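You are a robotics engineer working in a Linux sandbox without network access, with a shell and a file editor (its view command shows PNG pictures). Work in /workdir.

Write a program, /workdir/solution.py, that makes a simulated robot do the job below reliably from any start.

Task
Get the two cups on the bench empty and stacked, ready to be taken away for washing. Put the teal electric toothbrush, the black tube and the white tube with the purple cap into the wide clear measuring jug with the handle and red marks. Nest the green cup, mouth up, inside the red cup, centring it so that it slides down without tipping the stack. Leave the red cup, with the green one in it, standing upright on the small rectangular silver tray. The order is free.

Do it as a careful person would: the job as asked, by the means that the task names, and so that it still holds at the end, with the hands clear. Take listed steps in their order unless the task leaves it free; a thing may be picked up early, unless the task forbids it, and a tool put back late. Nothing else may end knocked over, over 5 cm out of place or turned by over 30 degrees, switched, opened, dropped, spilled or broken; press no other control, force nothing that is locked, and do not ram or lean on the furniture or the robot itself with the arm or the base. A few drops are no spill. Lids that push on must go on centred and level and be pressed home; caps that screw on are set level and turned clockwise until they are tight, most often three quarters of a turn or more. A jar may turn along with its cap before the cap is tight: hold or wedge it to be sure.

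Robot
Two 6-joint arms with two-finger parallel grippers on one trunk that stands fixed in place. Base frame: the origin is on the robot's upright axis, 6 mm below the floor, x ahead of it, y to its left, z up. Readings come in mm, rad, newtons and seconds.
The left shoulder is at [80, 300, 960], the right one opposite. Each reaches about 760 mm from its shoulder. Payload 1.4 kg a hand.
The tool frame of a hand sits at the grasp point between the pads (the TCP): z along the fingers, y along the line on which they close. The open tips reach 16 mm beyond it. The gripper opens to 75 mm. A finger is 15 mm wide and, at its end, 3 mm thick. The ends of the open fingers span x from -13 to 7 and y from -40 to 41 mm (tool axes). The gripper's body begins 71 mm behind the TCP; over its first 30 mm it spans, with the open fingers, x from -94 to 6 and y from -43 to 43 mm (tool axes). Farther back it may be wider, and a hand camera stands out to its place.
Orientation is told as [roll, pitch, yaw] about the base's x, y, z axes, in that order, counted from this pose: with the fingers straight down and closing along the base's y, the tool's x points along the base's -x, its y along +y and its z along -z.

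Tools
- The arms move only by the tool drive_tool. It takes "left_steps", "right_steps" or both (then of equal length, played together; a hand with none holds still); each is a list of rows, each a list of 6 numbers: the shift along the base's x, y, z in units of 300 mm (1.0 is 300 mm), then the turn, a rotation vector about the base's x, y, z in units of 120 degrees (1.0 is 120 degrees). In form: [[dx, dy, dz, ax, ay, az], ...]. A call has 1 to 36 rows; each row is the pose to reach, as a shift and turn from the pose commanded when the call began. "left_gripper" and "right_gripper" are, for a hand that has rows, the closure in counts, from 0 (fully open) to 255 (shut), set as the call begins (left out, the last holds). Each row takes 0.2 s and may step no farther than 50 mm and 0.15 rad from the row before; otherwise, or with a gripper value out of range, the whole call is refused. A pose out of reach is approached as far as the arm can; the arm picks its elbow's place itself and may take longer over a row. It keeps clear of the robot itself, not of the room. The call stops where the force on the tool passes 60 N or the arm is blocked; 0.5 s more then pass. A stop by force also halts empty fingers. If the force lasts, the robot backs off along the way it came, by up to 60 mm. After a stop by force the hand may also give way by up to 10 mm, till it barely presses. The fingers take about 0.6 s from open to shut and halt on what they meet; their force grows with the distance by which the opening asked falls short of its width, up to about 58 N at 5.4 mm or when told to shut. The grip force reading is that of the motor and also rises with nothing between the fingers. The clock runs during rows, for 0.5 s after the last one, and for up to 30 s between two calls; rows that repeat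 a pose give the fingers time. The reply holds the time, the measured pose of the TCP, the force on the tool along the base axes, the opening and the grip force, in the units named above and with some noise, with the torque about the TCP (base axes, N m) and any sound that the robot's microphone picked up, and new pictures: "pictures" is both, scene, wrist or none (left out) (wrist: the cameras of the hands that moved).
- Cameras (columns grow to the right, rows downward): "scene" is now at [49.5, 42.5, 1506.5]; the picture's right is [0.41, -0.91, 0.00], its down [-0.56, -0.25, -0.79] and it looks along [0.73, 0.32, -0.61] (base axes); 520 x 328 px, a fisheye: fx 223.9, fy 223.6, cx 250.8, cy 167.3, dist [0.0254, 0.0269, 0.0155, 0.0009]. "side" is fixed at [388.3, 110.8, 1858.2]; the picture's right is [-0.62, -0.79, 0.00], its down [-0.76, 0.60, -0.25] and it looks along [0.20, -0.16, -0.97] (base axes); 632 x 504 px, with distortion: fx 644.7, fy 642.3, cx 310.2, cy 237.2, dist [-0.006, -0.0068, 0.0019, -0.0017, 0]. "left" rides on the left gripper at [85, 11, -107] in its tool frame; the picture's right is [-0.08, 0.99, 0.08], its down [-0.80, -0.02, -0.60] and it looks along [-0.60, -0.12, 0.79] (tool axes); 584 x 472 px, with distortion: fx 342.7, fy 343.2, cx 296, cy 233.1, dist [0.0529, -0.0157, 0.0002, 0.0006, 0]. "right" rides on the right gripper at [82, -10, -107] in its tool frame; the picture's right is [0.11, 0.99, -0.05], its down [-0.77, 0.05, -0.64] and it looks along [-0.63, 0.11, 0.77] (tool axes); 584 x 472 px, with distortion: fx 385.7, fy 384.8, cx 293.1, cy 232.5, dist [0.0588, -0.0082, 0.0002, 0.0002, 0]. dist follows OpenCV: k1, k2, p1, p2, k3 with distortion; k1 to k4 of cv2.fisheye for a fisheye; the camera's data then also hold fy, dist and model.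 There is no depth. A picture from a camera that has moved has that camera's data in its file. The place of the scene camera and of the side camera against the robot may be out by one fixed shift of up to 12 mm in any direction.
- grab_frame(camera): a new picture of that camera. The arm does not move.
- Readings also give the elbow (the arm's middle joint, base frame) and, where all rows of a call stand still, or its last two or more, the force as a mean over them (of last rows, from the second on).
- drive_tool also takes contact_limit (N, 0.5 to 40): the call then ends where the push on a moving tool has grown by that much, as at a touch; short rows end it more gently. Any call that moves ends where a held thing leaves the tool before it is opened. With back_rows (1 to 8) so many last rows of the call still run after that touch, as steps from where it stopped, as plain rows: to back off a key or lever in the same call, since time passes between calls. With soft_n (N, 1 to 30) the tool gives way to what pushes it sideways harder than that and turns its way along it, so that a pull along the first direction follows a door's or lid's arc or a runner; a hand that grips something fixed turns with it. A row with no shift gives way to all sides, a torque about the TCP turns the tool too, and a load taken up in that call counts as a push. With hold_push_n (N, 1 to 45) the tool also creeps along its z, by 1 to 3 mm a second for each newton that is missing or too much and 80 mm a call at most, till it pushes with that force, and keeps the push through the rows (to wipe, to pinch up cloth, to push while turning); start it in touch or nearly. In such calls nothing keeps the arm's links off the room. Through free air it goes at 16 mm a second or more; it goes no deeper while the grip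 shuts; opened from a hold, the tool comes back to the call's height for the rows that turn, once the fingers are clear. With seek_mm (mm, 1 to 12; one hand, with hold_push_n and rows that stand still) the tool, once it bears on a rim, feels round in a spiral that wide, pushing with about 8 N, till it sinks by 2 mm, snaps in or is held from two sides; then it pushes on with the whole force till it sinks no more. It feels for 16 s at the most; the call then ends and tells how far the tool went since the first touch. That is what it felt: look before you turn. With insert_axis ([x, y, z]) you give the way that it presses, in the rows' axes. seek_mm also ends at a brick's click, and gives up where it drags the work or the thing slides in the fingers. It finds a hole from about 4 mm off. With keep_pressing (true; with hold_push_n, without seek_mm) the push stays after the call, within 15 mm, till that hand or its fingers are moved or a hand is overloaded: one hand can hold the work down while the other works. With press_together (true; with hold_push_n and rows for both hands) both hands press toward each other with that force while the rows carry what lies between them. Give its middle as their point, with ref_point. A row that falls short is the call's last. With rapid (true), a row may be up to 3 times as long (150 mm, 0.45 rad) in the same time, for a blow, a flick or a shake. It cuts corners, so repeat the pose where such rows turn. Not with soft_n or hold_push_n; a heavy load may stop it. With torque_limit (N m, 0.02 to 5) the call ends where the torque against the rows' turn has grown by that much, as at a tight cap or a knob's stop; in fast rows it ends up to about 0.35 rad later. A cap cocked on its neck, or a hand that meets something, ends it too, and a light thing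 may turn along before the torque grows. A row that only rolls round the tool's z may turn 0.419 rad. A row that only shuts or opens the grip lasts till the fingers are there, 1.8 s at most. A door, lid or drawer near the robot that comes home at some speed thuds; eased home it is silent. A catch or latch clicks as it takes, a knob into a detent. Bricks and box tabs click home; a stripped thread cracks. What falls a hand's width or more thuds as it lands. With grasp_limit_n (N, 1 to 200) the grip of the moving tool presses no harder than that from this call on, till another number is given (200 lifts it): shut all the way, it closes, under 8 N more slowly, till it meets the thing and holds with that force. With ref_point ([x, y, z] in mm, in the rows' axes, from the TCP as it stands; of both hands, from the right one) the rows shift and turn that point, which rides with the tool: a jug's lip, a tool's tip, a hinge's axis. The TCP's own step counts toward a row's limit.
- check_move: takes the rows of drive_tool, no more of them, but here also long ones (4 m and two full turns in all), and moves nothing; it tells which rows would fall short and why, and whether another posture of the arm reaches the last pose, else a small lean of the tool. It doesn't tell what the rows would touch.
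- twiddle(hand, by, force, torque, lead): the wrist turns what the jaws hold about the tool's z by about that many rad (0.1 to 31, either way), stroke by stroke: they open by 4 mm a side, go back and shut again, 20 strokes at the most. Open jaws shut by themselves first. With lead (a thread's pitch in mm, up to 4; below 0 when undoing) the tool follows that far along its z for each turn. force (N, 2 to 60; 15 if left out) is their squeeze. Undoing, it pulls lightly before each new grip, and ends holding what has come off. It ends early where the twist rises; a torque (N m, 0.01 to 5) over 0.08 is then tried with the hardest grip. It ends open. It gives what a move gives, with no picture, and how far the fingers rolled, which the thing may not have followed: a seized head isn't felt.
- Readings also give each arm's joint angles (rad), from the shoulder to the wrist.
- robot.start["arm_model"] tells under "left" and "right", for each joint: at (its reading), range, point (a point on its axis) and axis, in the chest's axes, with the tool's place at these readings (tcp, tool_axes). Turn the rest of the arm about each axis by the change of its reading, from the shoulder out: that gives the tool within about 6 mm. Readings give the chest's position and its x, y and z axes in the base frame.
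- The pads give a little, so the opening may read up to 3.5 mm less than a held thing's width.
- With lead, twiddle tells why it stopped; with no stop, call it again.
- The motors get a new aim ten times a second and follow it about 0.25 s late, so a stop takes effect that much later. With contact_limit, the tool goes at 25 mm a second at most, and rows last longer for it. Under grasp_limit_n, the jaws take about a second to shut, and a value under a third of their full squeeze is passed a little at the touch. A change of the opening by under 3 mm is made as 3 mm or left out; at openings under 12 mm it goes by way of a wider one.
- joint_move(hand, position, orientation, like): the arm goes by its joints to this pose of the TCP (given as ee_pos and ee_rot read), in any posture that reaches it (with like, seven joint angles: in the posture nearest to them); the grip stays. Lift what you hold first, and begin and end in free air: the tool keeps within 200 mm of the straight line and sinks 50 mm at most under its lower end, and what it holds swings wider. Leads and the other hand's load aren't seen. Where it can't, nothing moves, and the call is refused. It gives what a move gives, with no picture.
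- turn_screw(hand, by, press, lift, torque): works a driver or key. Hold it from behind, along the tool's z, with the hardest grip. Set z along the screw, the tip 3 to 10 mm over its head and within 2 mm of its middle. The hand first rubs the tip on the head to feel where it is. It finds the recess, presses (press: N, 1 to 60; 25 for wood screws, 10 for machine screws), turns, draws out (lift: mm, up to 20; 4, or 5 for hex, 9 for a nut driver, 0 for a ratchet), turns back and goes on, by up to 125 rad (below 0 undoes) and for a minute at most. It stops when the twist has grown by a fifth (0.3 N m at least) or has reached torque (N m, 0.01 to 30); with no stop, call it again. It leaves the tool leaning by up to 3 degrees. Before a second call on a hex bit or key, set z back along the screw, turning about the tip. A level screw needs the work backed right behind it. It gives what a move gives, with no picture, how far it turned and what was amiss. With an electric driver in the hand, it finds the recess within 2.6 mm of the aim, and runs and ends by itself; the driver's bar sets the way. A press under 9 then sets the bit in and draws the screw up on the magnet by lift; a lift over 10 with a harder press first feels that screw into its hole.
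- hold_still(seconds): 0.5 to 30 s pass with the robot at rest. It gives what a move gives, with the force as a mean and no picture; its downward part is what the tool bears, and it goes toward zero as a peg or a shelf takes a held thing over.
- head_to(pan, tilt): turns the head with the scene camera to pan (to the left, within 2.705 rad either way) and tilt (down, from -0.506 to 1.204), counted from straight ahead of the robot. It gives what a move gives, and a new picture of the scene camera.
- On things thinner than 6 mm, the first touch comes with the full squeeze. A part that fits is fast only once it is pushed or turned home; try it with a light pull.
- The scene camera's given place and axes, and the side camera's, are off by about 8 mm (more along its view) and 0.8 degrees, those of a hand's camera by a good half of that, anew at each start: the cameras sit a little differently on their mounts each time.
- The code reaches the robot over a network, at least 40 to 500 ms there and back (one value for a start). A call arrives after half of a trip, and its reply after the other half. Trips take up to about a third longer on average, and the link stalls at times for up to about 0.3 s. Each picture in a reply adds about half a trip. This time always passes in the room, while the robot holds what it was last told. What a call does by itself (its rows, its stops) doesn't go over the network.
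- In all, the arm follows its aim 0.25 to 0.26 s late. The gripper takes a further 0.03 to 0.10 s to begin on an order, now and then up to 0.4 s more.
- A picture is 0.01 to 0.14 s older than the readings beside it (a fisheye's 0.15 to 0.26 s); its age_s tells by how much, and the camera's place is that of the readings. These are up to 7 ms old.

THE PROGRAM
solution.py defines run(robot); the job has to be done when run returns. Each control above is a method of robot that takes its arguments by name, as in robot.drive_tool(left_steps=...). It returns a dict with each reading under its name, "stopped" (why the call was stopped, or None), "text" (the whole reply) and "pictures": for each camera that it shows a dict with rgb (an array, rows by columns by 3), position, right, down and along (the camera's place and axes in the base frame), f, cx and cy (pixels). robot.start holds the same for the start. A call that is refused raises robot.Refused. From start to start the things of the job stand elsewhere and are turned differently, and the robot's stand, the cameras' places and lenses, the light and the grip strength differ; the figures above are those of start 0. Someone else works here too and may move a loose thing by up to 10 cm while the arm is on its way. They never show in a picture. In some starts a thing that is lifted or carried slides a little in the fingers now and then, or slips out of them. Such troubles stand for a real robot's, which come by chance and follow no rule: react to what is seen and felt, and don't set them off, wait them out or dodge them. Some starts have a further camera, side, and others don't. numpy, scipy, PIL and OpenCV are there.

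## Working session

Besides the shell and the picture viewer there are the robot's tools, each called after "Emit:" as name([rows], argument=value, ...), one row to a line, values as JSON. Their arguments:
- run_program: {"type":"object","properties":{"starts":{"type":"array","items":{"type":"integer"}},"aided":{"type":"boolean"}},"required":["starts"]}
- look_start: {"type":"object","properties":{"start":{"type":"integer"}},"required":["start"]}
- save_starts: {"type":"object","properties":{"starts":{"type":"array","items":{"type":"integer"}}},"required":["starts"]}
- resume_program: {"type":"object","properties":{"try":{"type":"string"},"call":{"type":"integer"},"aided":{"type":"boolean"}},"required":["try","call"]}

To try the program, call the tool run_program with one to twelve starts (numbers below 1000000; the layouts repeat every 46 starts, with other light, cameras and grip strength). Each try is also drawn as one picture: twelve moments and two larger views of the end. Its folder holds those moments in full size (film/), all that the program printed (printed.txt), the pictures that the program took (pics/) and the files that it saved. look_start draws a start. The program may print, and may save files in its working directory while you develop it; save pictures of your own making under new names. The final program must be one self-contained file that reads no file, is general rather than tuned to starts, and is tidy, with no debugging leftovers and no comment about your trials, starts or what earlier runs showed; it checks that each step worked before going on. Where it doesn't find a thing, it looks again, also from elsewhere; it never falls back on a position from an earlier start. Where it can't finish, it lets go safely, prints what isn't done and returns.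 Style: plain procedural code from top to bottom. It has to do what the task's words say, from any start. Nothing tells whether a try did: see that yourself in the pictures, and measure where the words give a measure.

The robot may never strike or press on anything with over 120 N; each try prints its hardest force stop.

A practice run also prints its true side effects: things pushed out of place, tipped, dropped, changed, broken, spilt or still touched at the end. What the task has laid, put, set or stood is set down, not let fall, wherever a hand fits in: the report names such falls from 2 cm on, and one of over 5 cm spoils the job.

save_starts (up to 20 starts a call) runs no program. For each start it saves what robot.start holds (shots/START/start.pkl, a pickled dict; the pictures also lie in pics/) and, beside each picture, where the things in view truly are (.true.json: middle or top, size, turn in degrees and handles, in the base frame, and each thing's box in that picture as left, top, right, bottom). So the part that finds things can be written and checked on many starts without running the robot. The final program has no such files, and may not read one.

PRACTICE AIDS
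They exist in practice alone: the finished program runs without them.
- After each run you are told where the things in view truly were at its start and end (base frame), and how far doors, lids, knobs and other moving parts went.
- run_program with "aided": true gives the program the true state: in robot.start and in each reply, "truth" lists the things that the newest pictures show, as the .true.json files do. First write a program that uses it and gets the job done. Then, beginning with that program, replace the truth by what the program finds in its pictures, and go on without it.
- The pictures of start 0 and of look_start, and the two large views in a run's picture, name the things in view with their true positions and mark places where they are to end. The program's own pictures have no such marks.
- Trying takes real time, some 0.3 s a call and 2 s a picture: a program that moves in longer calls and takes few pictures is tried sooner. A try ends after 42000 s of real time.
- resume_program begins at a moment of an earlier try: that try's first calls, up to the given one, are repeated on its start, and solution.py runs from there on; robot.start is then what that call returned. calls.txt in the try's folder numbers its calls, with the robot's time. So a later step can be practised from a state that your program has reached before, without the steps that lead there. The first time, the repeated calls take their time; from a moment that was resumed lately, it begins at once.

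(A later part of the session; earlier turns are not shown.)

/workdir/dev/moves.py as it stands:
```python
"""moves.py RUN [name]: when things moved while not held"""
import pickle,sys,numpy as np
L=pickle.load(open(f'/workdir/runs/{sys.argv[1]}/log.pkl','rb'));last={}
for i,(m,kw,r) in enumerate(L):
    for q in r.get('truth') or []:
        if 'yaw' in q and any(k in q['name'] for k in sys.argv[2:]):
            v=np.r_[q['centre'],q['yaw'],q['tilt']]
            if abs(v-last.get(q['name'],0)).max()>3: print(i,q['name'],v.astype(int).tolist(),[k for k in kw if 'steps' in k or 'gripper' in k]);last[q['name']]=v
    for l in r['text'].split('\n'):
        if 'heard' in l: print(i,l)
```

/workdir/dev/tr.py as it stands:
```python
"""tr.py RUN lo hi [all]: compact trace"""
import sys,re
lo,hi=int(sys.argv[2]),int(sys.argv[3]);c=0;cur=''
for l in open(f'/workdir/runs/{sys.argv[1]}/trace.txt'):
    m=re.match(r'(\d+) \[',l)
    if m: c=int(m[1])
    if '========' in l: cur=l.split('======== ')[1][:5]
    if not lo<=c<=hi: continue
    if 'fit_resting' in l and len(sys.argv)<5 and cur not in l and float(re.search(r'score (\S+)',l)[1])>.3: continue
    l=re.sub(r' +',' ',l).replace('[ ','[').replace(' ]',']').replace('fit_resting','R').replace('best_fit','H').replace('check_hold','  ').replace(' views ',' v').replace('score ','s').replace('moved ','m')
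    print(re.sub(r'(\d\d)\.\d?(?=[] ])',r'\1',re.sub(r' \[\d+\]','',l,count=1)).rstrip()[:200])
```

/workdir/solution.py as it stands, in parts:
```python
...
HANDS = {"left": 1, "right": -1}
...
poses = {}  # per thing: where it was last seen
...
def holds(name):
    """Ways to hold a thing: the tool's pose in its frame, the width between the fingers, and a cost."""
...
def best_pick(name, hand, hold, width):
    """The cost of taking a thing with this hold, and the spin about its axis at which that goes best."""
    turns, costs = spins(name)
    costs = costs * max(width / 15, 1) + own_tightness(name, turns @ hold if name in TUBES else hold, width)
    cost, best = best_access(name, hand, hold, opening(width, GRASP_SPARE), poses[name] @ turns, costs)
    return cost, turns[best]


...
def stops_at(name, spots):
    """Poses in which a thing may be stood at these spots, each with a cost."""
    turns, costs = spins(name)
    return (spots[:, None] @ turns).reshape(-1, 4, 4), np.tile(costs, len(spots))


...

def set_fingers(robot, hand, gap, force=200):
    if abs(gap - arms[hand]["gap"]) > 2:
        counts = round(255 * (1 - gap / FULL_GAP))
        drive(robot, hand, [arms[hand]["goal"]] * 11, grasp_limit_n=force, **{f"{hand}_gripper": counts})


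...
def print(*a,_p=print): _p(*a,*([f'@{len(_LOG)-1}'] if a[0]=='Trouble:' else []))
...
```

Emit:
run_program(starts=[74,75,68,64,81], aided=true)

```text
start 74: the program ran to its end; ended at 474 s after 133 calls; force stops 0; side effects: none; picture: runs/040_start74/film.png
truly, at the start (base frame, mm): electric toothbrush middle [562.0, -22.0, 934.0], turned 105.0 degrees; measuring jug middle [618.0, -298.0, 898.0], turned -81.0 degrees; face wash tube middle [715.0, -74.0, 925.0], turned 82.0 degrees; hair gel tube middle [527.0, -172.0, 888.0], turned 129.0 degrees; rinse mug middle [562.0, -23.0, 868.0], turned 105.0 degrees; red cup middle [715.0, -74.0, 873.0], turned 82.0 degrees; jewellery tray middle [601.0, 209.0, 833.0], turned 118.0 degrees; gold bangle middle [612.0, 360.0, 830.0], turned 88.0 degrees; silver locket middle [615.0, 440.0, 831.0], turned 88.0 degrees; polish drawer middle [627.0, 357.0, 703.0], slid to 0.0 (shut 0.0, open 240.0); wide middle drawer middle [606.0, -145.0, 722.0], slid to 0.0 (shut 0.0, open 240.0); lipstick cap middle [727.0, -206.0, 877.0], turned -117.0 degrees; lipstick middle [727.0, -206.0, 859.0], turned -117.0 degrees; red nail tips middle [739.0, -385.0, 839.0], turned -139.0 degrees; toothbrush head middle [569.0, -21.0, 1030.0], turned to 0.0 degrees (shut 0.0, open 360.0); brush drawer middle [627.0, 357.0, 553.0], slid to 0.0 (shut 0.0, open 240.0)
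truly, at the end (base frame, mm): electric toothbrush middle [562.0, -22.0, 934.0], turned 105.0 degrees; measuring jug middle [618.0, -298.0, 898.0], turned -81.0 degrees; face wash tube middle [715.0, -74.0, 925.0], turned 82.0 degrees; hair gel tube middle [630.0, -283.0, 892.0], turned 92.0 degrees; rinse mug middle [562.0, -23.0, 868.0], turned 105.0 degrees; red cup middle [715.0, -74.0, 873.0], turned 82.0 degrees; jewellery tray middle [601.0, 209.0, 833.0], turned 118.0 degrees; toothbrush head middle [569.0, -21.0, 1030.0], turned to 0.0 degrees (shut 0.0, open 360.0); gold bangle middle [612.0, 360.0, 830.0], turned 88.0 degrees; silver locket middle [615.0, 440.0, 831.0], turned 88.0 degrees; lipstick cap middle [727.0, -206.0, 877.0], turned -117.0 degrees; lipstick middle [727.0, -206.0, 859.0], turned -117.0 degrees
truly, parts that move: polish drawer slides from 0 (shut) to 240 (open) mm: 0 at the start, 0 to 0 on the way, 0 at the end; wide middle drawer slides from 0 (shut) to 240 (open) mm: 0 at the start, 0 to 0 on the way, 0 at the end; toothbrush head turns from 0 (shut) to 360 (open) degrees: 0 at the start, 0 to 0 on the way, 0 at the end; brush drawer slides from 0 (shut) to 240 (open) mm: 0 at the start, 0 to 0 on the way, 0 at the end; toothbrush button slides from 0 (shut) to 3 (open) mm: -0 at the start, -0 to -0 on the way, -0 at the end; hair dryer switch turns from 0 (shut) to 50 (open) degrees: -0 at the start, -0 to -0 on the way, -0 at the end; wax heat dial turns from 0 (shut) to 140 (open) degrees: 0 at the start, 0 to 0 on the way, 0 at the end
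Not done: the toothbrush in the jug, the black tube in the jug, the red cup in the tray, the green cup in the red cup

start 75: the program ran to its end; ended at 468 s after 139 calls; force stops 0; side effects: none; picture: runs/040_start75/film.png
truly, at the start (base frame, mm): electric toothbrush middle [504.0, 133.0, 936.0], turned 105.0 degrees; measuring jug middle [637.0, -161.0, 900.0], turned 105.0 degrees; face wash tube middle [649.0, 92.0, 927.0], turned 96.0 degrees; hair gel tube middle [485.0, 64.0, 890.0], turned 120.0 degrees; rinse mug middle [504.0, 133.0, 870.0], turned 105.0 degrees; red cup middle [649.0, 92.0, 875.0], turned 96.0 degrees; jewellery tray middle [490.0, 296.0, 835.0], turned 77.0 degrees; toothbrush button middle [521.0, 137.0, 927.0], slid to -0.0 (shut 0.0, open 3.0); toothbrush head middle [511.0, 135.0, 1032.0], turned to 0.0 degrees (shut 0.0, open 360.0); gold bangle middle [575.0, 468.0, 832.0], turned 92.0 degrees; polish drawer middle [551.0, 464.0, 705.0], slid to 39.2 (shut 0.0, open 240.0); silver locket middle [573.0, 547.0, 833.0], turned 92.0 degrees; roller drawer middle [624.0, -539.0, 705.0], slid to 0.0 (shut 0.0, open 240.0); wide middle drawer middle [607.0, -37.0, 724.0], slid to 0.0 (shut 0.0, open 240.0); lipstick cap middle [761.0, -152.0, 878.0], turned -88.0 degrees; water beaker middle [772.0, 427.0, 892.0], turned 92.0 degrees
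truly, at the end (base frame, mm): electric toothbrush middle [504.0, 133.0, 936.0], turned 105.0 degrees; measuring jug middle [637.0, -161.0, 900.0], turned 105.0 degrees; face wash tube middle [649.0, 92.0, 927.0], turned 96.0 degrees; hair gel tube middle [656.0, -168.0, 894.0], turned 99.0 degrees; rinse mug middle [504.0, 133.0, 870.0], turned 105.0 degrees; red cup middle [649.0, 92.0, 875.0], turned 96.0 degrees; jewellery tray middle [490.0, 296.0, 835.0], turned 77.0 degrees; toothbrush head middle [511.0, 135.0, 1032.0], turned to 0.0 degrees (shut 0.0, open 360.0); toothbrush button middle [521.0, 137.0, 927.0], slid to -0.0 (shut 0.0, open 3.0); gold bangle middle [575.0, 468.0, 832.0], turned 92.0 degrees; silver locket middle [573.0, 547.0, 833.0], turned 92.0 degrees
truly, parts that move: toothbrush button slides from 0 (shut) to 3 (open) mm: -0 at the start, -0 to -0 on the way, -0 at the end; toothbrush head turns from 0 (shut) to 360 (open) degrees: 0 at the start, 0 to 0 on the way, 0 at the end; polish drawer slides from 0 (shut) to 240 (open) mm: 39.2 at the start, 39.2 to 39.2 on the way, 39.2 at the end; roller drawer slides from 0 (shut) to 240 (open) mm: 0 at the start, 0 to 0 on the way, 0 at the end; wide middle drawer slides from 0 (shut) to 240 (open) mm: 0 at the start, 0 to 0 on the way, 0 at the end; hair dryer switch turns from 0 (shut) to 50 (open) degrees: -0 at the start, -0 to -0 on the way, -0 at the end
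Not done: the toothbrush in the jug, the black tube in the jug, the red cup in the tray, the green cup in the red cup

start 68: the program ran to its end; ended at 426 s after 131 calls; force stops 0; side effects: none; picture: runs/040_start68/film.png
truly, at the start (base frame, mm): electric toothbrush middle [541.0, 15.0, 934.0], turned 109.0 degrees; measuring jug middle [658.0, -251.0, 898.0], turned 150.0 degrees; face wash tube middle [669.0, 38.0, 926.0], turned 86.0 degrees; hair gel tube middle [693.0, -121.0, 888.0], turned -84.0 degrees; rinse mug middle [541.0, 15.0, 868.0], turned 109.0 degrees; red cup middle [669.0, 38.0, 873.0], turned 86.0 degrees; jewellery tray middle [667.0, 182.0, 834.0], turned 114.0 degrees; gold bangle middle [584.0, 401.0, 831.0], turned 96.0 degrees; silver locket middle [576.0, 480.0, 832.0], turned 96.0 degrees; polish drawer middle [599.0, 400.0, 704.0], slid to 0.0 (shut 0.0, open 240.0); toothbrush head middle [549.0, 17.0, 1031.0], turned to 0.0 degrees (shut 0.0, open 360.0); wide middle drawer middle [649.0, -100.0, 722.0], slid to 0.0 (shut 0.0, open 240.0); water beaker middle [786.0, 343.0, 891.0], turned 96.0 degrees; lipstick cap middle [776.0, -160.0, 877.0], turned -119.0 degrees; brush drawer middle [599.0, 400.0, 554.0], slid to 0.0 (shut 0.0, open 240.0); lipstick middle [776.0, -160.0, 859.0], turned -119.0 degrees
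truly, at the end (base frame, mm): electric toothbrush middle [541.0, 15.0, 934.0], turned 109.0 degrees; measuring jug middle [658.0, -251.0, 898.0], turned 150.0 degrees; face wash tube middle [669.0, 38.0, 926.0], turned 86.0 degrees; hair gel tube middle [688.0, -256.0, 892.0], turned -88.0 degrees; rinse mug middle [541.0, 15.0, 868.0], turned 109.0 degrees; red cup middle [669.0, 38.0, 873.0], turned 86.0 degrees; jewellery tray middle [667.0, 182.0, 834.0], turned 114.0 degrees; toothbrush head middle [549.0, 17.0, 1031.0], turned to 0.0 degrees (shut 0.0, open 360.0); gold bangle middle [584.0, 401.0, 831.0], turned 96.0 degrees; silver locket middle [576.0, 480.0, 832.0], turned 96.0 degrees
truly, parts that move: polish drawer slides from 0 (shut) to 240 (open) mm: 0 at the start, 0 to 0 on the way, 0 at the end; toothbrush head turns from 0 (shut) to 360 (open) degrees: 0 at the start, 0 to 0 on the way, 0 at the end; wide middle drawer slides from 0 (shut) to 240 (open) mm: 0 at the start, 0 to 0 on the way, 0 at the end; brush drawer slides from 0 (shut) to 240 (open) mm: 0 at the start, 0 to 0 on the way, 0 at the end; toothbrush button slides from 0 (shut) to 3 (open) mm: -0 at the start, -0 to -0 on the way, -0 at the end; hair dryer switch turns from 0 (shut) to 50 (open) degrees: -0 at the start, -0 to -0 on the way, -0 at the end; wax heat dial turns from 0 (shut) to 140 (open) degrees: 0 at the start, 0 to 0 on the way, 0 at the end; roller drawer slides from 0 (shut) to 240 (open) mm: 0 at the start, 0 to 0 on the way, 0 at the end
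Not done: the toothbrush in the jug, the black tube in the jug, the red cup in the tray, the green cup in the red cup

start 64: the program ran to its end; ended at 430 s after 133 calls; force stops 0; side effects: none; picture: runs/040_start64/film.png
truly, at the start (base frame, mm): electric toothbrush middle [564.0, 96.0, 932.0], turned 101.0 degrees; measuring jug middle [589.0, -158.0, 896.0], turned 151.0 degrees; face wash tube middle [689.0, 105.0, 924.0], turned 108.0 degrees; hair gel tube middle [581.0, 12.0, 886.0], turned -39.0 degrees; rinse mug middle [564.0, 96.0, 866.0], turned 101.0 degrees; red cup middle [689.0, 105.0, 871.0], turned 108.0 degrees; jewellery tray middle [670.0, 246.0, 832.0], turned -122.0 degrees; gold bangle middle [620.0, 431.0, 829.0], turned 90.0 degrees; toothbrush head middle [572.0, 98.0, 1029.0], turned to 0.0 degrees (shut 0.0, open 360.0); silver locket middle [621.0, 510.0, 830.0], turned 90.0 degrees; polish drawer middle [636.0, 428.0, 702.0], slid to 0.0 (shut 0.0, open 240.0); wide middle drawer middle [634.0, -75.0, 720.0], slid to 0.0 (shut 0.0, open 240.0); roller drawer middle [606.0, -577.0, 702.0], slid to 27.8 (shut 0.0, open 240.0); lipstick cap middle [785.0, -195.0, 875.0], turned -90.0 degrees; lipstick middle [785.0, -195.0, 857.0], turned -90.0 degrees; lip pencil middle [577.0, 317.0, 520.0], turned -90.0 degrees
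truly, at the end (base frame, mm): electric toothbrush middle [564.0, 96.0, 932.0], turned 101.0 degrees; measuring jug middle [589.0, -158.0, 896.0], turned 151.0 degrees; face wash tube middle [689.0, 105.0, 924.0], turned 108.0 degrees; hair gel tube middle [619.0, -158.0, 890.0], turned -65.0 degrees; rinse mug middle [564.0, 96.0, 866.0], turned 101.0 degrees; red cup middle [689.0, 105.0, 871.0], turned 108.0 degrees; jewellery tray middle [670.0, 246.0, 832.0], turned -122.0 degrees; toothbrush head middle [572.0, 98.0, 1029.0], turned to 0.0 degrees (shut 0.0, open 360.0); gold bangle middle [620.0, 431.0, 829.0], turned 90.0 degrees; silver locket middle [621.0, 510.0, 830.0], turned 90.0 degrees
truly, parts that move: toothbrush head turns from 0 (shut) to 360 (open) degrees: 0 at the start, 0 to 0 on the way, 0 at the end; polish drawer slides from 0 (shut) to 240 (open) mm: 0 at the start, 0 to 0 on the way, 0 at the end; wide middle drawer slides from 0 (shut) to 240 (open) mm: 0 at the start, 0 to 0 on the way, 0 at the end; roller drawer slides from 0 (shut) to 240 (open) mm: 27.8 at the start, 27.8 to 27.8 on the way, 27.8 at the end; toothbrush button slides from 0 (shut) to 3 (open) mm: -0 at the start, -0 to -0 on the way, -0 at the end; hair dryer switch turns from 0 (shut) to 50 (open) degrees: -0 at the start, -0 to -0 on the way, -0 at the end; wax heat dial turns from 0 (shut) to 140 (open) degrees: 0 at the start, 0 to 0 on the way, 0 at the end
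Not done: the toothbrush in the jug, the black tube in the jug, the red cup in the tray, the green cup in the red cup

start 81: the program ran to its end; ended at 604 s after 195 calls; force stops 0; side effects: none; picture: runs/040_start81/film.png
truly, at the start (base frame, mm): electric toothbrush middle [547.0, -86.0, 935.0], turned 105.0 degrees; measuring jug middle [583.0, -395.0, 899.0], turned -147.0 degrees; face wash tube middle [662.0, -123.0, 927.0], turned 85.0 degrees; hair gel tube middle [593.0, -219.0, 889.0], turned 5.0 degrees; rinse mug middle [547.0, -86.0, 869.0], turned 105.0 degrees; red cup middle [662.0, -123.0, 874.0], turned 85.0 degrees; jewellery tray middle [602.0, 132.0, 835.0], turned 84.0 degrees; gold bangle middle [631.0, 350.0, 832.0], turned 86.0 degrees; silver locket middle [636.0, 430.0, 833.0], turned 86.0 degrees; wide middle drawer middle [575.0, -153.0, 723.0], slid to 38.7 (shut 0.0, open 240.0); toothbrush head middle [554.0, -84.0, 1032.0], turned to 0.0 degrees (shut 0.0, open 360.0); lipstick cap middle [701.0, -269.0, 878.0], turned -63.0 degrees; lipstick middle [701.0, -269.0, 860.0], turned -63.0 degrees; polish drawer middle [646.0, 346.0, 705.0], slid to 0.0 (shut 0.0, open 240.0); brush drawer middle [603.0, 349.0, 555.0], slid to 43.8 (shut 0.0, open 240.0); eye pencil middle [569.0, 285.0, 523.0], turned -96.0 degrees
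truly, at the end (base frame, mm): electric toothbrush middle [547.0, -86.0, 935.0], turned 105.0 degrees; measuring jug middle [583.0, -395.0, 899.0], turned -147.0 degrees; face wash tube middle [662.0, -123.0, 927.0], turned 85.0 degrees; hair gel tube middle [616.0, -388.0, 893.0], turned -97.0 degrees; rinse mug middle [547.0, -86.0, 869.0], turned 105.0 degrees; red cup middle [662.0, -123.0, 874.0], turned 85.0 degrees; jewellery tray middle [602.0, 132.0, 835.0], turned 84.0 degrees; toothbrush head middle [554.0, -84.0, 1032.0], turned to 0.0 degrees (shut 0.0, open 360.0); gold bangle middle [631.0, 350.0, 832.0], turned 86.0 degrees; lipstick cap middle [701.0, -269.0, 878.0], turned -63.0 degrees; silver locket middle [636.0, 430.0, 833.0], turned 86.0 degrees; lipstick middle [701.0, -269.0, 860.0], turned -63.0 degrees
truly, parts that move: wide middle drawer slides from 0 (shut) to 240 (open) mm: 38.7 at the start, 38.7 to 38.7 on the way, 38.7 at the end; toothbrush head turns from 0 (shut) to 360 (open) degrees: 0 at the start, 0 to 0 on the way, 0 at the end; polish drawer slides from 0 (shut) to 240 (open) mm: 0 at the start, 0 to 0 on the way, 0 at the end; brush drawer slides from 0 (shut) to 240 (open) mm: 43.8 at the start, 43.8 to 43.8 on the way, 43.8 at the end; roller drawer slides from 0 (shut) to 240 (open) mm: 31.7 at the start, 31.7 to 31.7 on the way, 31.7 at the end; toothbrush button slides from 0 (shut) to 3 (open) mm: -0 at the start, -0 to -0 on the way, -0 at the end; hair dryer switch turns from 0 (shut) to 50 (open) degrees: -0 at the start, -0 to -0 on the way, -0 at the end; wax heat dial turns from 0 (shut) to 140 (open) degrees: 0 at the start, 0 to 0 on the way, 0 at the end
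Not done: the toothbrush in the jug, the black tube in the jug, the red cup in the tray, the green cup in the red cup
```

```bash
cd /workdir && for s in 74 75 68 64 81; do python3 dev/tr.py 040_start$s 60 160 all | grep "set_fingers.* 0 ->\|gap\|H white" | cut -c1-90 | sed 's/set_fingers//; s/white \[[^]]*\]//' | tr '\n' '|' | cut -c1-900; echo; echo; done
cat >> solution.py <<'EOF'
_pm=plan_move;_n=[0]
def plan_move(name):
    _n[0]+=1
    if _n[0]%3==0: return {"cost":np.inf}
    o=[(h,hold,w) for h in HANDS for hold,w,_ in holds(name) if (20<w<35 if _n[0]%3==1 else w<20)]
    c=[best_pick(name,*x)[0] for x in o];h,hold,w=o[np.argmin(c)];print('face',w,min(c))
    return {"cost":min(c),"hand":h,"hold":best_pick(name,h,hold,w)[1]@hold,"width":w,"stop":stops_at(name,poses[name][None].copy())}
EOF
```

```text
68  right 0 -> 40 F 5.1|69  right 0 -> 40 F 5.6|72 H  tilt 1.6 err [0.8 2.2 8.5] ttilt 1 dyaw 2 s0.58 m4.7 v2|72    True gap 40 hold [-0.2 0.5 114] h-94 p42|80 H  tilt 18 err [1.7 1.9 4.5] ttilt 19 dyaw 0 s0.49 m4.0 v3|80    True gap 40 hold [0.2 -0.6 118] h-96 p40|89 H  tilt 17 err [1.8 0.4 3.8] ttilt 18 dyaw 3 s0.45 m0.7 v2|89    False gap 40 hold [0.2 -0.6 118] h-96 p40|93 H  tilt 10 err [3. 0.8 6.9] ttilt 11 dyaw 5 s0.45 m3.1 v2|93    False gap 40 hold [0.2 -0.6 118] h-96 p40|97 H  tilt 0.4 err [4.1 -0.3 -3.6] ttilt 0 dyaw 4 s0.44 m8.6 v2|97    False gap 40 hold [0.2 -0.6 118] h-96 p40|


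70  right 0 -> 41 F 5.1|71  right 0 -> 41 F 4.8|75 H  tilt 1.0 err [1.4 2.2 12] ttilt 1 dyaw 4 s0.51 m12 v2|75    False gap 41 hold [1.5 -1. 119] h-89 p50|84 H  tilt 17 err [1.9 0.7 1.8] ttilt 18 dyaw 2 s0.46 m2.7 v3|84    True gap 41 hold [0.7 0.4 116] h-85 p50|92 H  tilt 18 err [2.5 1.9 1.3] ttilt 18 dyaw -4 s0.39 m1.8 v2|92    False gap 41 hold [0.7 0.4 116] h-85 p50|98 H  tilt 9.6 err [3.4 2.1 1.9] ttilt 10 dyaw -1 s0.42 m0.6 v2|98    False gap 41 hold [0.7 0.4 116] h-85 p50|101 H  tilt 1.1 err [3. 2.4 3.5] ttilt 1 dyaw -1 s0.37 m1.6 v2|101    False gap 41 hold [0.7 0.4 116] h-85 p50|


71  right 0 -> 40 F 9.2|72  right 0 -> 40 F 9.7|76 H  tilt 0.5 err [1.9 1.3 4.] ttilt 0 dyaw 0 s0.44 m4.4 v2|76    False gap 40 hold [1.9 -0. 116] h-90 p55|85 H  tilt 16 err [1.2 0.9 2.2] ttilt 17 dyaw -4 s0.41 m2.8 v3|85    True gap 40 hold [-0. 1. 114] h-85 p55|90 H  tilt 16 err [1.4 1.2 2.5] ttilt 17 dyaw -11 s0.36 m1.1 v2|90    False gap 40 hold [-0. 1. 114] h-85 p55|93 H  tilt 10 err [2.2 1. 2.4] ttilt 10 dyaw -4 s0.40 m1.2 v2|93    False gap 40 hold [-0. 1. 114] h-85 p55|97 H  tilt 0.9 err [2.8 3.4 5.] ttilt 0 dyaw -8 s0.30 m2.7 v2|97    False gap 40 hold [-0. 1. 114] h-85 p55|


71  right 0 -> 46 F 10.3|72  right 0 -> 46 F 10.7|75 H  tilt 0.4 err [1.2 0.9 2.2] ttilt 0 dyaw -1 s0.51 m1.9 v2|75    False gap 46 hold [-1.1 0.9 115] h-98 p45|84 H  tilt 15 err [1.7 0.1 0.2] ttilt 16 dyaw 0 s0.39 m2.6 v3|84    True gap 46 hold [-0.3 -1. 114] h-98 p45|90 H  tilt 16 err [0.7 -0.5 1.] ttilt 17 dyaw 1 s0.37 m2.1 v2|90    False gap 46 hold [-0.3 -1. 114] h-98 p45|93 H  tilt 9.5 err [0.5 -0.1 2.] ttilt 10 dyaw 1 s0.36 m2.5 v2|93    False gap 46 hold [-0.3 -1. 114] h-98 p45|97 H  tilt 1.9 err [5.4 -0.9 -5.3] ttilt 0 dyaw 1 s0.32 m7.9 v2|97    False gap 46 hold [-0.3 -1. 114] h-98 p45|


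73  right 0 -> 22 F 5.4|74  right 0 -> 22 F 4.7|78 H  tilt 0.8 err [0.2 -0.8 0.3] ttilt 0 dyaw 1 s0.48 m2.3 v2|78    False gap 22 hold [2.3 1.6 83] h0 p55|86 H  tilt 1.1 err [0. -2.6 -0.3] ttilt 1 dyaw -1 s0.44 m1.8 v3|86    True gap 22 hold [2.5 -0. 83] h4 p56|95 H  tilt 0.4 err [0.6 -1.9 -0.5] ttilt 0 dyaw 0 s0.44 m1.2 v2|95    False gap 22 hold [2.5 -0. 83] h4 p56|99 H  tilt 0.8 err [0.5 -1.9 -0.7] ttilt 1 dyaw -1 s0.44 m0.9 v2|99    False gap 22 hold [2.5 -0. 83] h4 p56|102 H  tilt 0.9 err [0.2 -2. -1.] ttilt 0 dyaw -1 s0.40 m2.4 v2|102    False gap 22 hold [2.5 -0. 83] h4 p56|129  right 0 -> 46 F 5.7|130  right 0 -> 45 F 10.3|135 H  tilt 1.4 err [0.1 0.4 1.4] ttilt 1 dyaw 1 s0.54 m3.2 v2|135    False gap 45 hold [2. -1.3 118] h90 p45|144 H  tilt 18 err [-0.8 -1.2 1.1] ttilt 18 dyaw 0 s0.53 m2.9 v3|144    True gap 45 hold [0.4 -2.8 116] h90 p45|151 H  tilt 18 err [0.2 -1.5 -0.5] ttil
```

Emit:
run_program(starts=[74,75], aided=true)

```text
start 74: the program ran to its end; ended at 2343 s after 781 calls; force stops 0; side effects: hair gel tube broken; picture: runs/041_start74/film.png
truly, at the start (base frame, mm): electric toothbrush middle [562.0, -22.0, 934.0], turned 105.0 degrees; measuring jug middle [618.0, -298.0, 898.0], turned -81.0 degrees; face wash tube middle [715.0, -74.0, 925.0], turned 82.0 degrees; hair gel tube middle [527.0, -172.0, 888.0], turned 129.0 degrees; rinse mug middle [562.0, -23.0, 868.0], turned 105.0 degrees; red cup middle [715.0, -74.0, 873.0], turned 82.0 degrees; jewellery tray middle [601.0, 209.0, 833.0], turned 118.0 degrees; gold bangle middle [612.0, 360.0, 830.0], turned 88.0 degrees; silver locket middle [615.0, 440.0, 831.0], turned 88.0 degrees; polish drawer middle [627.0, 357.0, 703.0], slid to 0.0 (shut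 0.0, open 240.0); wide middle drawer middle [606.0, -145.0, 722.0], slid to 0.0 (shut 0.0, open 240.0); lipstick cap middle [727.0, -206.0, 877.0], turned -117.0 degrees; lipstick middle [727.0, -206.0, 859.0], turned -117.0 degrees; red nail tips middle [739.0, -385.0, 839.0], turned -139.0 degrees; toothbrush head middle [569.0, -21.0, 1030.0], turned to 0.0 degrees (shut 0.0, open 360.0); brush drawer middle [627.0, 357.0, 553.0], slid to 0.0 (shut 0.0, open 240.0)
truly, at the end (base frame, mm): electric toothbrush middle [562.0, -22.0, 934.0], turned 105.0 degrees; measuring jug middle [618.0, -298.0, 898.0], turned -81.0 degrees; face wash tube middle [715.0, -74.0, 925.0], turned 82.0 degrees; hair gel tube middle [521.0, -223.0, 888.0], turned 164.0 degrees; rinse mug middle [562.0, -23.0, 868.0], turned 105.0 degrees; red cup middle [715.0, -74.0, 873.0], turned 82.0 degrees; jewellery tray middle [601.0, 209.0, 833.0], turned 118.0 degrees; toothbrush head middle [569.0, -21.0, 1030.0], turned to 0.0 degrees (shut 0.0, open 360.0); gold bangle middle [612.0, 360.0, 830.0], turned 88.0 degrees; silver locket middle [615.0, 440.0, 831.0], turned 88.0 degrees; lipstick cap middle [727.0, -206.0, 877.0], turned -117.0 degrees; lipstick middle [727.0, -206.0, 859.0], turned -117.0 degrees
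truly, parts that move: polish drawer slides from 0 (shut) to 240 (open) mm: 0 at the start, 0 to 0 on the way, 0 at the end; wide middle drawer slides from 0 (shut) to 240 (open) mm: 0 at the start, 0 to 0 on the way, 0 at the end; toothbrush head turns from 0 (shut) to 360 (open) degrees: 0 at the start, 0 to 0 on the way, 0 at the end; brush drawer slides from 0 (shut) to 240 (open) mm: 0 at the start, 0 to 0 on the way, 0 at the end; toothbrush button slides from 0 (shut) to 3 (open) mm: -0 at the start, -0 to -0 on the way, -0 at the end; hair dryer switch turns from 0 (shut) to 50 (open) degrees: -0 at the start, -0 to -0 on the way, -0 at the end; wax heat dial turns from 0 (shut) to 140 (open) degrees: 0 at the start, 0 to 0 on the way, 0 at the end; roller drawer slides from 0 (shut) to 240 (open) mm: 0 at the start, 0 to 0 on the way, 0 at the end
face 27.55905669289106 1.6853946301483065
face 19.04627463650562 1.8163666952730084
face 27.55905669289106 1.5424767636949046
Trouble: the white tube doesn't go in @218
face 19.87993126965143 1.6372391836831959
face 27.55905669289106 1.5828482748918524
Trouble: not seen where expected: white tube @365
face 19.87993126965143 1.6025087516827625
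face 27.55905669289106 1.5048372057751438
face 19.87993126965143 1.648357137140172
face 20.879730632859555 1.5687276375178945
face 19.87993126965143 1.7021194222903424
Trouble: not seen where expected: white tube @651
face 27.55905669289106 1.5416420012643717
face 19.87993126965143 1.7675780014220477
Trouble: not seen where expected: white tube @752
Not done: the white tube in the jug, the toothbrush in the jug, the black tube in the jug, the red cup in the tray, the green cup in the red cup

start 75: the program ran to its end; ended at 1282 s after 376 calls; force stops 0; side effects: hair gel tube on the floor; hair gel tube broken; picture: runs/041_start75/film.png
truly, at the start (base frame, mm): electric toothbrush middle [504.0, 133.0, 936.0], turned 105.0 degrees; measuring jug middle [637.0, -161.0, 900.0], turned 105.0 degrees; face wash tube middle [649.0, 92.0, 927.0], turned 96.0 degrees; hair gel tube middle [485.0, 64.0, 890.0], turned 120.0 degrees; rinse mug middle [504.0, 133.0, 870.0], turned 105.0 degrees; red cup middle [649.0, 92.0, 875.0], turned 96.0 degrees; jewellery tray middle [490.0, 296.0, 835.0], turned 77.0 degrees; toothbrush button middle [521.0, 137.0, 927.0], slid to -0.0 (shut 0.0, open 3.0); toothbrush head middle [511.0, 135.0, 1032.0], turned to 0.0 degrees (shut 0.0, open 360.0); gold bangle middle [575.0, 468.0, 832.0], turned 92.0 degrees; polish drawer middle [551.0, 464.0, 705.0], slid to 39.2 (shut 0.0, open 240.0); silver locket middle [573.0, 547.0, 833.0], turned 92.0 degrees; roller drawer middle [624.0, -539.0, 705.0], slid to 0.0 (shut 0.0, open 240.0); wide middle drawer middle [607.0, -37.0, 724.0], slid to 0.0 (shut 0.0, open 240.0); lipstick cap middle [761.0, -152.0, 878.0], turned -88.0 degrees; water beaker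 middle [772.0, 427.0, 892.0], turned 92.0 degrees
truly, at the end (base frame, mm): electric toothbrush middle [504.0, 133.0, 936.0], turned 105.0 degrees; measuring jug middle [637.0, -161.0, 900.0], turned 105.0 degrees; face wash tube middle [649.0, 92.0, 927.0], turned 96.0 degrees; hair gel tube middle [123.0, 292.0, 14.0], turned 30.0 degrees; rinse mug middle [504.0, 133.0, 870.0], turned 105.0 degrees; red cup middle [649.0, 92.0, 875.0], turned 96.0 degrees; jewellery tray middle [490.0, 296.0, 835.0], turned 77.0 degrees; toothbrush head middle [511.0, 135.0, 1032.0], turned to 0.0 degrees (shut 0.0, open 360.0); toothbrush button middle [521.0, 137.0, 927.0], slid to -0.0 (shut 0.0, open 3.0); gold bangle middle [575.0, 468.0, 832.0], turned 92.0 degrees; silver locket middle [573.0, 547.0, 833.0], turned 92.0 degrees
truly, parts that move: toothbrush button slides from 0 (shut) to 3 (open) mm: -0 at the start, -0 to -0 on the way, -0 at the end; toothbrush head turns from 0 (shut) to 360 (open) degrees: 0 at the start, 0 to 0 on the way, 0 at the end; polish drawer slides from 0 (shut) to 240 (open) mm: 39.2 at the start, 39.2 to 39.2 on the way, 39.2 at the end; roller drawer slides from 0 (shut) to 240 (open) mm: 0 at the start, 0 to 0 on the way, 0 at the end; wide middle drawer slides from 0 (shut) to 240 (open) mm: 0 at the start, 0 to 0 on the way, 0 at the end; hair dryer switch turns from 0 (shut) to 50 (open) degrees: -0 at the start, -0 to -0 on the way, -0 at the end; wax heat dial turns from 0 (shut) to 140 (open) degrees: 0 at the start, 0 to 0 on the way, 0 at the end
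face 26.512941303172283 7.562538620960835
face 19.04627463650562 3.6941921978108856
Trouble: the white tube can't be found @192
Trouble: the white tube can't be found @250
Trouble: the white tube can't be found @269
Not done: the white tube in the jug, the toothbrush in the jug, the black tube in the jug, the red cup in the tray, the green cup in the red cup
```

```bash
cd /workdir && python3 dev/wgrip.py 'hair gel tube' 041 | cut -c5-; python3 dev/moves.py 041_start75 gel | tail -12; python3 dev/tr.py 041_start75 105 170 all | grep -v " R \(jug\|tray\|black\|tooth\|red\|green\)" | cut -c1-130 | head -40
```

```text
74 @70 lim 7 z 79 ang 90 turn -1 tilt 0 gap 18.0 min 18.0 F 5.3 max 5.3
74 @71 lim 7.0 z 79 ang 91 turn 0 tilt 0 gap 18.0 min 18.0 F 5.4 max 5.6
74 @125 lim 7 z 106 ang 95 turn 7 tilt 1 gap 6.5 min 6.5 F 7.6 max 7.6
74 @126 lim 7.0 z 106 ang 88 turn 0 tilt 1 gap 6.5 min 6.5 F 7.3 max 8.1
74 @199 lim 7 z 75 ang 87 turn 0 tilt 1 gap 9.0 min 9.0 F 10.9 max 10.9
74 @200 lim 7.0 z 75 ang 87 turn 0 tilt 1 gap 9.0 min 9.0 F 10.3 max 10.3
74 @280 lim 7 z 101 ang 74 turn -13 tilt 2 gap 6.5 min 6.5 F 9.1 max 9.1
74 @281 lim 7.0 z 101 ang 87 turn 0 tilt 2 gap 6.5 min 5.9 F 9.0 max 9.4
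74 @396 lim 7 z 102 ang 99 turn 10 tilt 2 gap 6.8 min 6.8 F 7.7 max 7.7
74 @397 lim 7.0 z 102 ang 89 turn 0 tilt 2 gap 6.8 min 6.8 F 7.6 max 7.9
74 @470 lim 7 z 83 ang 96 turn 3 tilt 2 gap 10.5 min 10.5 F 6.1 max 6.1
74 @471 lim 7.0 z 83 ang 93 turn 0 tilt 2 gap 10.5 min 10.5 F 5.8 max 6.9
74 @520 lim 7 z 95 ang 79 turn -6 tilt 3 gap 5.9 min 5.9 F 8.2 max 8.2
74 @521 lim 7.0 z 95 ang 85 turn 0 tilt 3 gap 5.9 min 5.3 F 8.6 max 8.6
74 @607 lim 7 z 101 ang 81 turn -4 tilt 1 gap 6.8 min 6.8 F 7.0 max 7.0
74 @608 lim 7.0 z 101 ang 85 turn 0 tilt 1 gap 6.8 min 6.8 F 7.1 max 7.5
74 @708 lim 7 z 84 ang 128 turn -316 tilt 4 gap 10.8 min 10.8 F 5.1 max 5.1
74 @709 lim 7.0 z 85 ang 84 turn 0 tilt 4 gap 10.8 min 10.8 F 5.9 max 5.9
75 @70 lim 7 z 88 ang 75 turn 1 tilt 0 gap 19.6 min 19.6 F 5.8 max 5.8
75 @71 lim 7.0 z 88 ang 74 turn 0 tilt 0 gap 19.6 min 19.5 F 5.7 max 6.2
75 @126 lim 7 z 114 ang 80 turn -6 tilt 3 gap 6.2 min 6.2 F 7.7 max 7.7
75 @127 lim 7.0 z 114 ang 86 turn 0 tilt 3 gap 6.3 min 6.3 F 8.4 max 8.8
129 hair gel tube [487, 67, 916, 110, 3] ['right_steps']
140 hair gel tube [479, 65, 922, 101, 5] ['right_steps']
141 hair gel tube [481, 65, 918, 101, 4] ['right_steps']
148 hair gel tube [476, 64, 908, 101, 5] ['right_steps']
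152 hair gel tube [478, 65, 904, 101, 5] ['right_steps']
153 hair gel tube [478, 65, 900, 101, 5] ['right_steps']
156 hair gel tube [477, 64, 893, 101, 5] ['right_steps']
157 hair gel tube [473, 64, 890, 101, 1] ['right_steps', 'right_gripper']
158 hair gel tube [129, 242, 67, 22, 92] ['right_steps']
158 heard: thud
159 hair gel tube [127, 295, 18, 28, 92] []
160 hair gel tube [123, 292, 14, 30, 93] []
105 R white [483 65 888] tilt 0.0 err [1.1 1.9 0.5] ttilt 0 dyaw -2 s0.54 m1.0 v2
105 came_along False 0.08
108 R white [483 65 889] tilt 0.0 err [1.1 2. 0.6] ttilt 0 dyaw -3 s0.54 m1.1 v2
face 19.04627463650562 3.6941921978108856
109 set_fingers right 41 -> 41 F 0.1
117 R white [484 62 888] tilt 0.0 err [1.7 -1.1 0.] ttilt 0 dyaw -2 s0.60 m3.2 v3
121 R white [484 62 888] tilt 0.0 err [1.9 -0.8 0.4] ttilt 0 dyaw -2 s0.55 m0.5 v2
126 set_fingers right 0 -> 6.2 F 7.7
127 set_fingers right 0 -> 6.3 F 8.4
128 glide right miss [2.7 1.5 7.4] [0.3 -1.4 -0.] lead [0. -0.5 -0.3 -1.1 0. 0.] F [-1.6, -0.8, -2.6]
129 settle right miss [3.2 0.2 -1.8] [0.1 -0.6 -0.3] lead [-0. -0.4 -0.1 -1.2 -0.1 0.1] F [3.0, 0.4, 1.1]
131 H white [495 63 910] tilt 5.7 err [9.1 -3.2 -4.2] ttilt 3 dyaw -4 s0.31 m13 v2
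131    False gap 6.3 hold [-1.2 -0.3 102] h-8 p70
139 H white [494 67 913] tilt 7.7 err [8. 1.2 -2.] ttilt 3 dyaw -4 s0.43 m16 v3
139    True gap 6.3 hold [-1.5 2.3 105] h3 p69
146 H white [488 65 914] tilt 1.0 err [10 0.7 -0.3] ttilt 5 dyaw 8 s0.48 m3.5 v2
146    False gap 6.3 hold [-1.5 2.3 105] h3 p69
151 H white [487 65 907] tilt 0.8 err [9.8 1.4 -0.6] ttilt 5 dyaw 0 s0.47 m2.6 v2
151    False gap 6.3 hold [-1.5 2.3 105] h3 p69
155 H white [487 65 896] tilt 0.7 err [9.8 1.3 -1.6] ttilt 5 dyaw -1 s0.47 m3.3 v2
155    False gap 6.3 hold [-1.5 2.3 105] h3 p69
157 set_fingers right 21 -> 21 F 0.0
160 R white [489 64 887] tilt 0.0 err [367 -226 875] ttilt 93 dyaw 73 s0.08 m5.9 v2
160 came_along False 0.07
163 R white [490 64 887] tilt 0.0 err [368 -226 875] ttilt 93 dyaw 71 s0.09 m7.5 v2
```

```bash
cd /workdir && cat > solution.py <<'EOF'
def run(robot):
    def go(dz=0, n=7, **k):
        r = robot.drive_tool(right_steps=[[0, 0, dz / 300, 0, 0, 0]] * n, **k)
        t = [(t["centre"], t["tilt"]) for t in r.get("truth") or [] if t["name"] == "hair gel tube"]
        return f"{r['right_finger_gap']}/{r['right_grip_force']}" + (f" {t}" if dz else "")
    c = lambda gap: round(255 * (1 - gap / 75))
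    wide = robot.start["right_finger_gap"]
    for f in (1, 2, 3, 4, 5, 7):
        print(f, go(n=11, right_gripper=255, grasp_limit_n=f), go(), go(25) + go(-25) if f == 3 else "", go(right_gripper=c(wide), grasp_limit_n=200))
EOF
```

```text
(no output)
```

Emit:
resume_program(try="041_start74", call=69, aided=true)

```text
start 74: the program ran to its end; ended at 349 s after 20 calls; force stops 0; side effects: hair gel tube broken; the hand isn't clear of hair gel tube; picture: runs/042_start74/film.png
truly, at the start (base frame, mm): electric toothbrush middle [562.0, -22.0, 934.0], turned 105.0 degrees; measuring jug middle [618.0, -298.0, 898.0], turned -81.0 degrees; face wash tube middle [715.0, -74.0, 925.0], turned 82.0 degrees; hair gel tube middle [527.0, -172.0, 888.0], turned 129.0 degrees; rinse mug middle [562.0, -23.0, 868.0], turned 105.0 degrees; red cup middle [715.0, -74.0, 873.0], turned 82.0 degrees; jewellery tray middle [601.0, 209.0, 833.0], turned 118.0 degrees; gold bangle middle [612.0, 360.0, 830.0], turned 88.0 degrees; silver locket middle [615.0, 440.0, 831.0], turned 88.0 degrees; polish drawer middle [627.0, 357.0, 703.0], slid to 0.0 (shut 0.0, open 240.0); wide middle drawer middle [606.0, -145.0, 722.0], slid to 0.0 (shut 0.0, open 240.0); lipstick cap middle [727.0, -206.0, 877.0], turned -117.0 degrees; lipstick middle [727.0, -206.0, 859.0], turned -117.0 degrees; red nail tips middle [739.0, -385.0, 839.0], turned -139.0 degrees; toothbrush head middle [569.0, -21.0, 1030.0], turned to 0.0 degrees (shut 0.0, open 360.0); brush drawer middle [627.0, 357.0, 553.0], slid to 0.0 (shut 0.0, open 240.0)
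truly, at the end (base frame, mm): electric toothbrush middle [562.0, -22.0, 934.0], turned 105.0 degrees; measuring jug middle [618.0, -298.0, 898.0], turned -81.0 degrees; face wash tube middle [715.0, -74.0, 925.0], turned 82.0 degrees; hair gel tube middle [525.0, -175.0, 888.0], turned 128.0 degrees; rinse mug middle [562.0, -23.0, 868.0], turned 105.0 degrees; red cup middle [715.0, -74.0, 873.0], turned 82.0 degrees; jewellery tray middle [601.0, 209.0, 833.0], turned 118.0 degrees; toothbrush head middle [569.0, -21.0, 1030.0], turned to 0.0 degrees (shut 0.0, open 360.0); wide middle drawer middle [606.0, -145.0, 722.0], slid to 0.0 (shut 0.0, open 240.0); lipstick cap middle [727.0, -206.0, 877.0], turned -117.0 degrees; lipstick middle [727.0, -206.0, 859.0], turned -117.0 degrees; red nail tips middle [739.0, -385.0, 839.0], turned -139.0 degrees; gold bangle middle [612.0, 360.0, 830.0], turned 88.0 degrees; wax tin middle [853.0, -166.0, 858.0], turned -70.0 degrees; silver locket middle [615.0, 440.0, 831.0], turned 88.0 degrees; hair dryer middle [865.0, 30.0, 861.0], turned -92.0 degrees
truly, parts that move: polish drawer slides from 0 (shut) to 240 (open) mm: 0 at the start, 0 to 0 on the way, 0 at the end; wide middle drawer slides from 0 (shut) to 240 (open) mm: 0 at the start, 0 to 0 on the way, 0 at the end; toothbrush head turns from 0 (shut) to 360 (open) degrees: 0 at the start, 0 to 0 on the way, 0 at the end; brush drawer slides from 0 (shut) to 240 (open) mm: 0 at the start, 0 to 0 on the way, 0 at the end; hair dryer switch turns from 0 (shut) to 50 (open) degrees: -0 at the start, -0 to -0 on the way, -0 at the end
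1 23.2/2.3 23.2/1.9  50.5/0.1
2 22.0/4.6 22.0/3.7  49.9/0.1
3 16.4/5.5 16.4/5.8 16.4/6.1 [([523.0, -175.0, 904.0], 1)]16.4/5.7 [([526.0, -173.0, 891.0], 0)] 50.2/0.0
4 15.2/4.7 15.2/5.0  50.2/0.1
5 13.9/5.9 13.9/5.9  49.9/0.1
7 14.3/4.3 14.3/4.4  50.5/0.0
```

Emit:
resume_program(try="040_start68", call=70, aided=true)

```text
start 68: the program ran to its end; ended at 318 s after 20 calls; force stops 0; side effects: the hand isn't clear of hair gel tube; picture: runs/043_start68/film.png
truly, at the start (base frame, mm): electric toothbrush middle [541.0, 15.0, 934.0], turned 109.0 degrees; measuring jug middle [658.0, -251.0, 898.0], turned 150.0 degrees; face wash tube middle [669.0, 38.0, 926.0], turned 86.0 degrees; hair gel tube middle [693.0, -121.0, 888.0], turned -84.0 degrees; rinse mug middle [541.0, 15.0, 868.0], turned 109.0 degrees; red cup middle [669.0, 38.0, 873.0], turned 86.0 degrees; jewellery tray middle [667.0, 182.0, 834.0], turned 114.0 degrees; gold bangle middle [584.0, 401.0, 831.0], turned 96.0 degrees; silver locket middle [576.0, 480.0, 832.0], turned 96.0 degrees; polish drawer middle [599.0, 400.0, 704.0], slid to 0.0 (shut 0.0, open 240.0); toothbrush head middle [549.0, 17.0, 1031.0], turned to 0.0 degrees (shut 0.0, open 360.0); wide middle drawer middle [649.0, -100.0, 722.0], slid to 0.0 (shut 0.0, open 240.0); water beaker middle [786.0, 343.0, 891.0], turned 96.0 degrees; lipstick cap middle [776.0, -160.0, 877.0], turned -119.0 degrees; brush drawer middle [599.0, 400.0, 554.0], slid to 0.0 (shut 0.0, open 240.0); lipstick middle [776.0, -160.0, 859.0], turned -119.0 degrees
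truly, at the end (base frame, mm): electric toothbrush middle [541.0, 15.0, 934.0], turned 109.0 degrees; measuring jug middle [658.0, -251.0, 898.0], turned 150.0 degrees; face wash tube middle [669.0, 38.0, 926.0], turned 86.0 degrees; hair gel tube middle [691.0, -121.0, 888.0], turned -84.0 degrees; rinse mug middle [541.0, 15.0, 868.0], turned 109.0 degrees; red cup middle [669.0, 38.0, 873.0], turned 86.0 degrees; jewellery tray middle [667.0, 182.0, 834.0], turned 114.0 degrees; lipstick cap middle [776.0, -160.0, 877.0], turned -119.0 degrees; lipstick middle [776.0, -160.0, 859.0], turned -119.0 degrees; toothbrush head middle [549.0, 17.0, 1031.0], turned to 0.0 degrees (shut 0.0, open 360.0); wax tin middle [866.0, -121.0, 859.0], turned -80.0 degrees; wide middle drawer middle [649.0, -100.0, 722.0], slid to 0.0 (shut 0.0, open 240.0); red nail tips middle [871.0, -257.0, 839.0], turned -117.0 degrees; hair dryer middle [880.0, 109.0, 862.0], turned -84.0 degrees; wax heat dial middle [996.0, -120.0, 866.0], turned to 0.0 degrees (shut 0.0, open 140.0); hair dryer switch middle [894.0, 144.0, 873.0], turned to -0.0 degrees (shut 0.0, open 50.0)
truly, parts that move: polish drawer slides from 0 (shut) to 240 (open) mm: 0 at the start, 0 to 0 on the way, 0 at the end; toothbrush head turns from 0 (shut) to 360 (open) degrees: 0 at the start, 0 to 0 on the way, 0 at the end; wide middle drawer slides from 0 (shut) to 240 (open) mm: 0 at the start, 0 to 0 on the way, 0 at the end; brush drawer slides from 0 (shut) to 240 (open) mm: 0 at the start, 0 to 0 on the way, 0 at the end; hair dryer switch turns from 0 (shut) to 50 (open) degrees: -0 at the start, -0 to -0 on the way, -0 at the end; wax heat dial turns from 0 (shut) to 140 (open) degrees: 0 at the start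, 0 to 0 on the way, 0 at the end
1 44.4/2.7 44.4/2.6  69.6/0.0
2 42.7/4.5 42.7/4.5  69.6/0.0
3 42.7/4.8 42.7/4.4 42.7/5.0 [([689.0, -122.0, 904.0], 1)]42.7/5.1 [([692.0, -121.0, 889.0], 1)] 68.6/0.1
4 42.0/5.4 42.0/5.3  69.1/0.0
5 43.0/3.6 43.0/3.7  69.1/0.1
7 40.1/8.9 40.1/9.1  69.1/0.0
```

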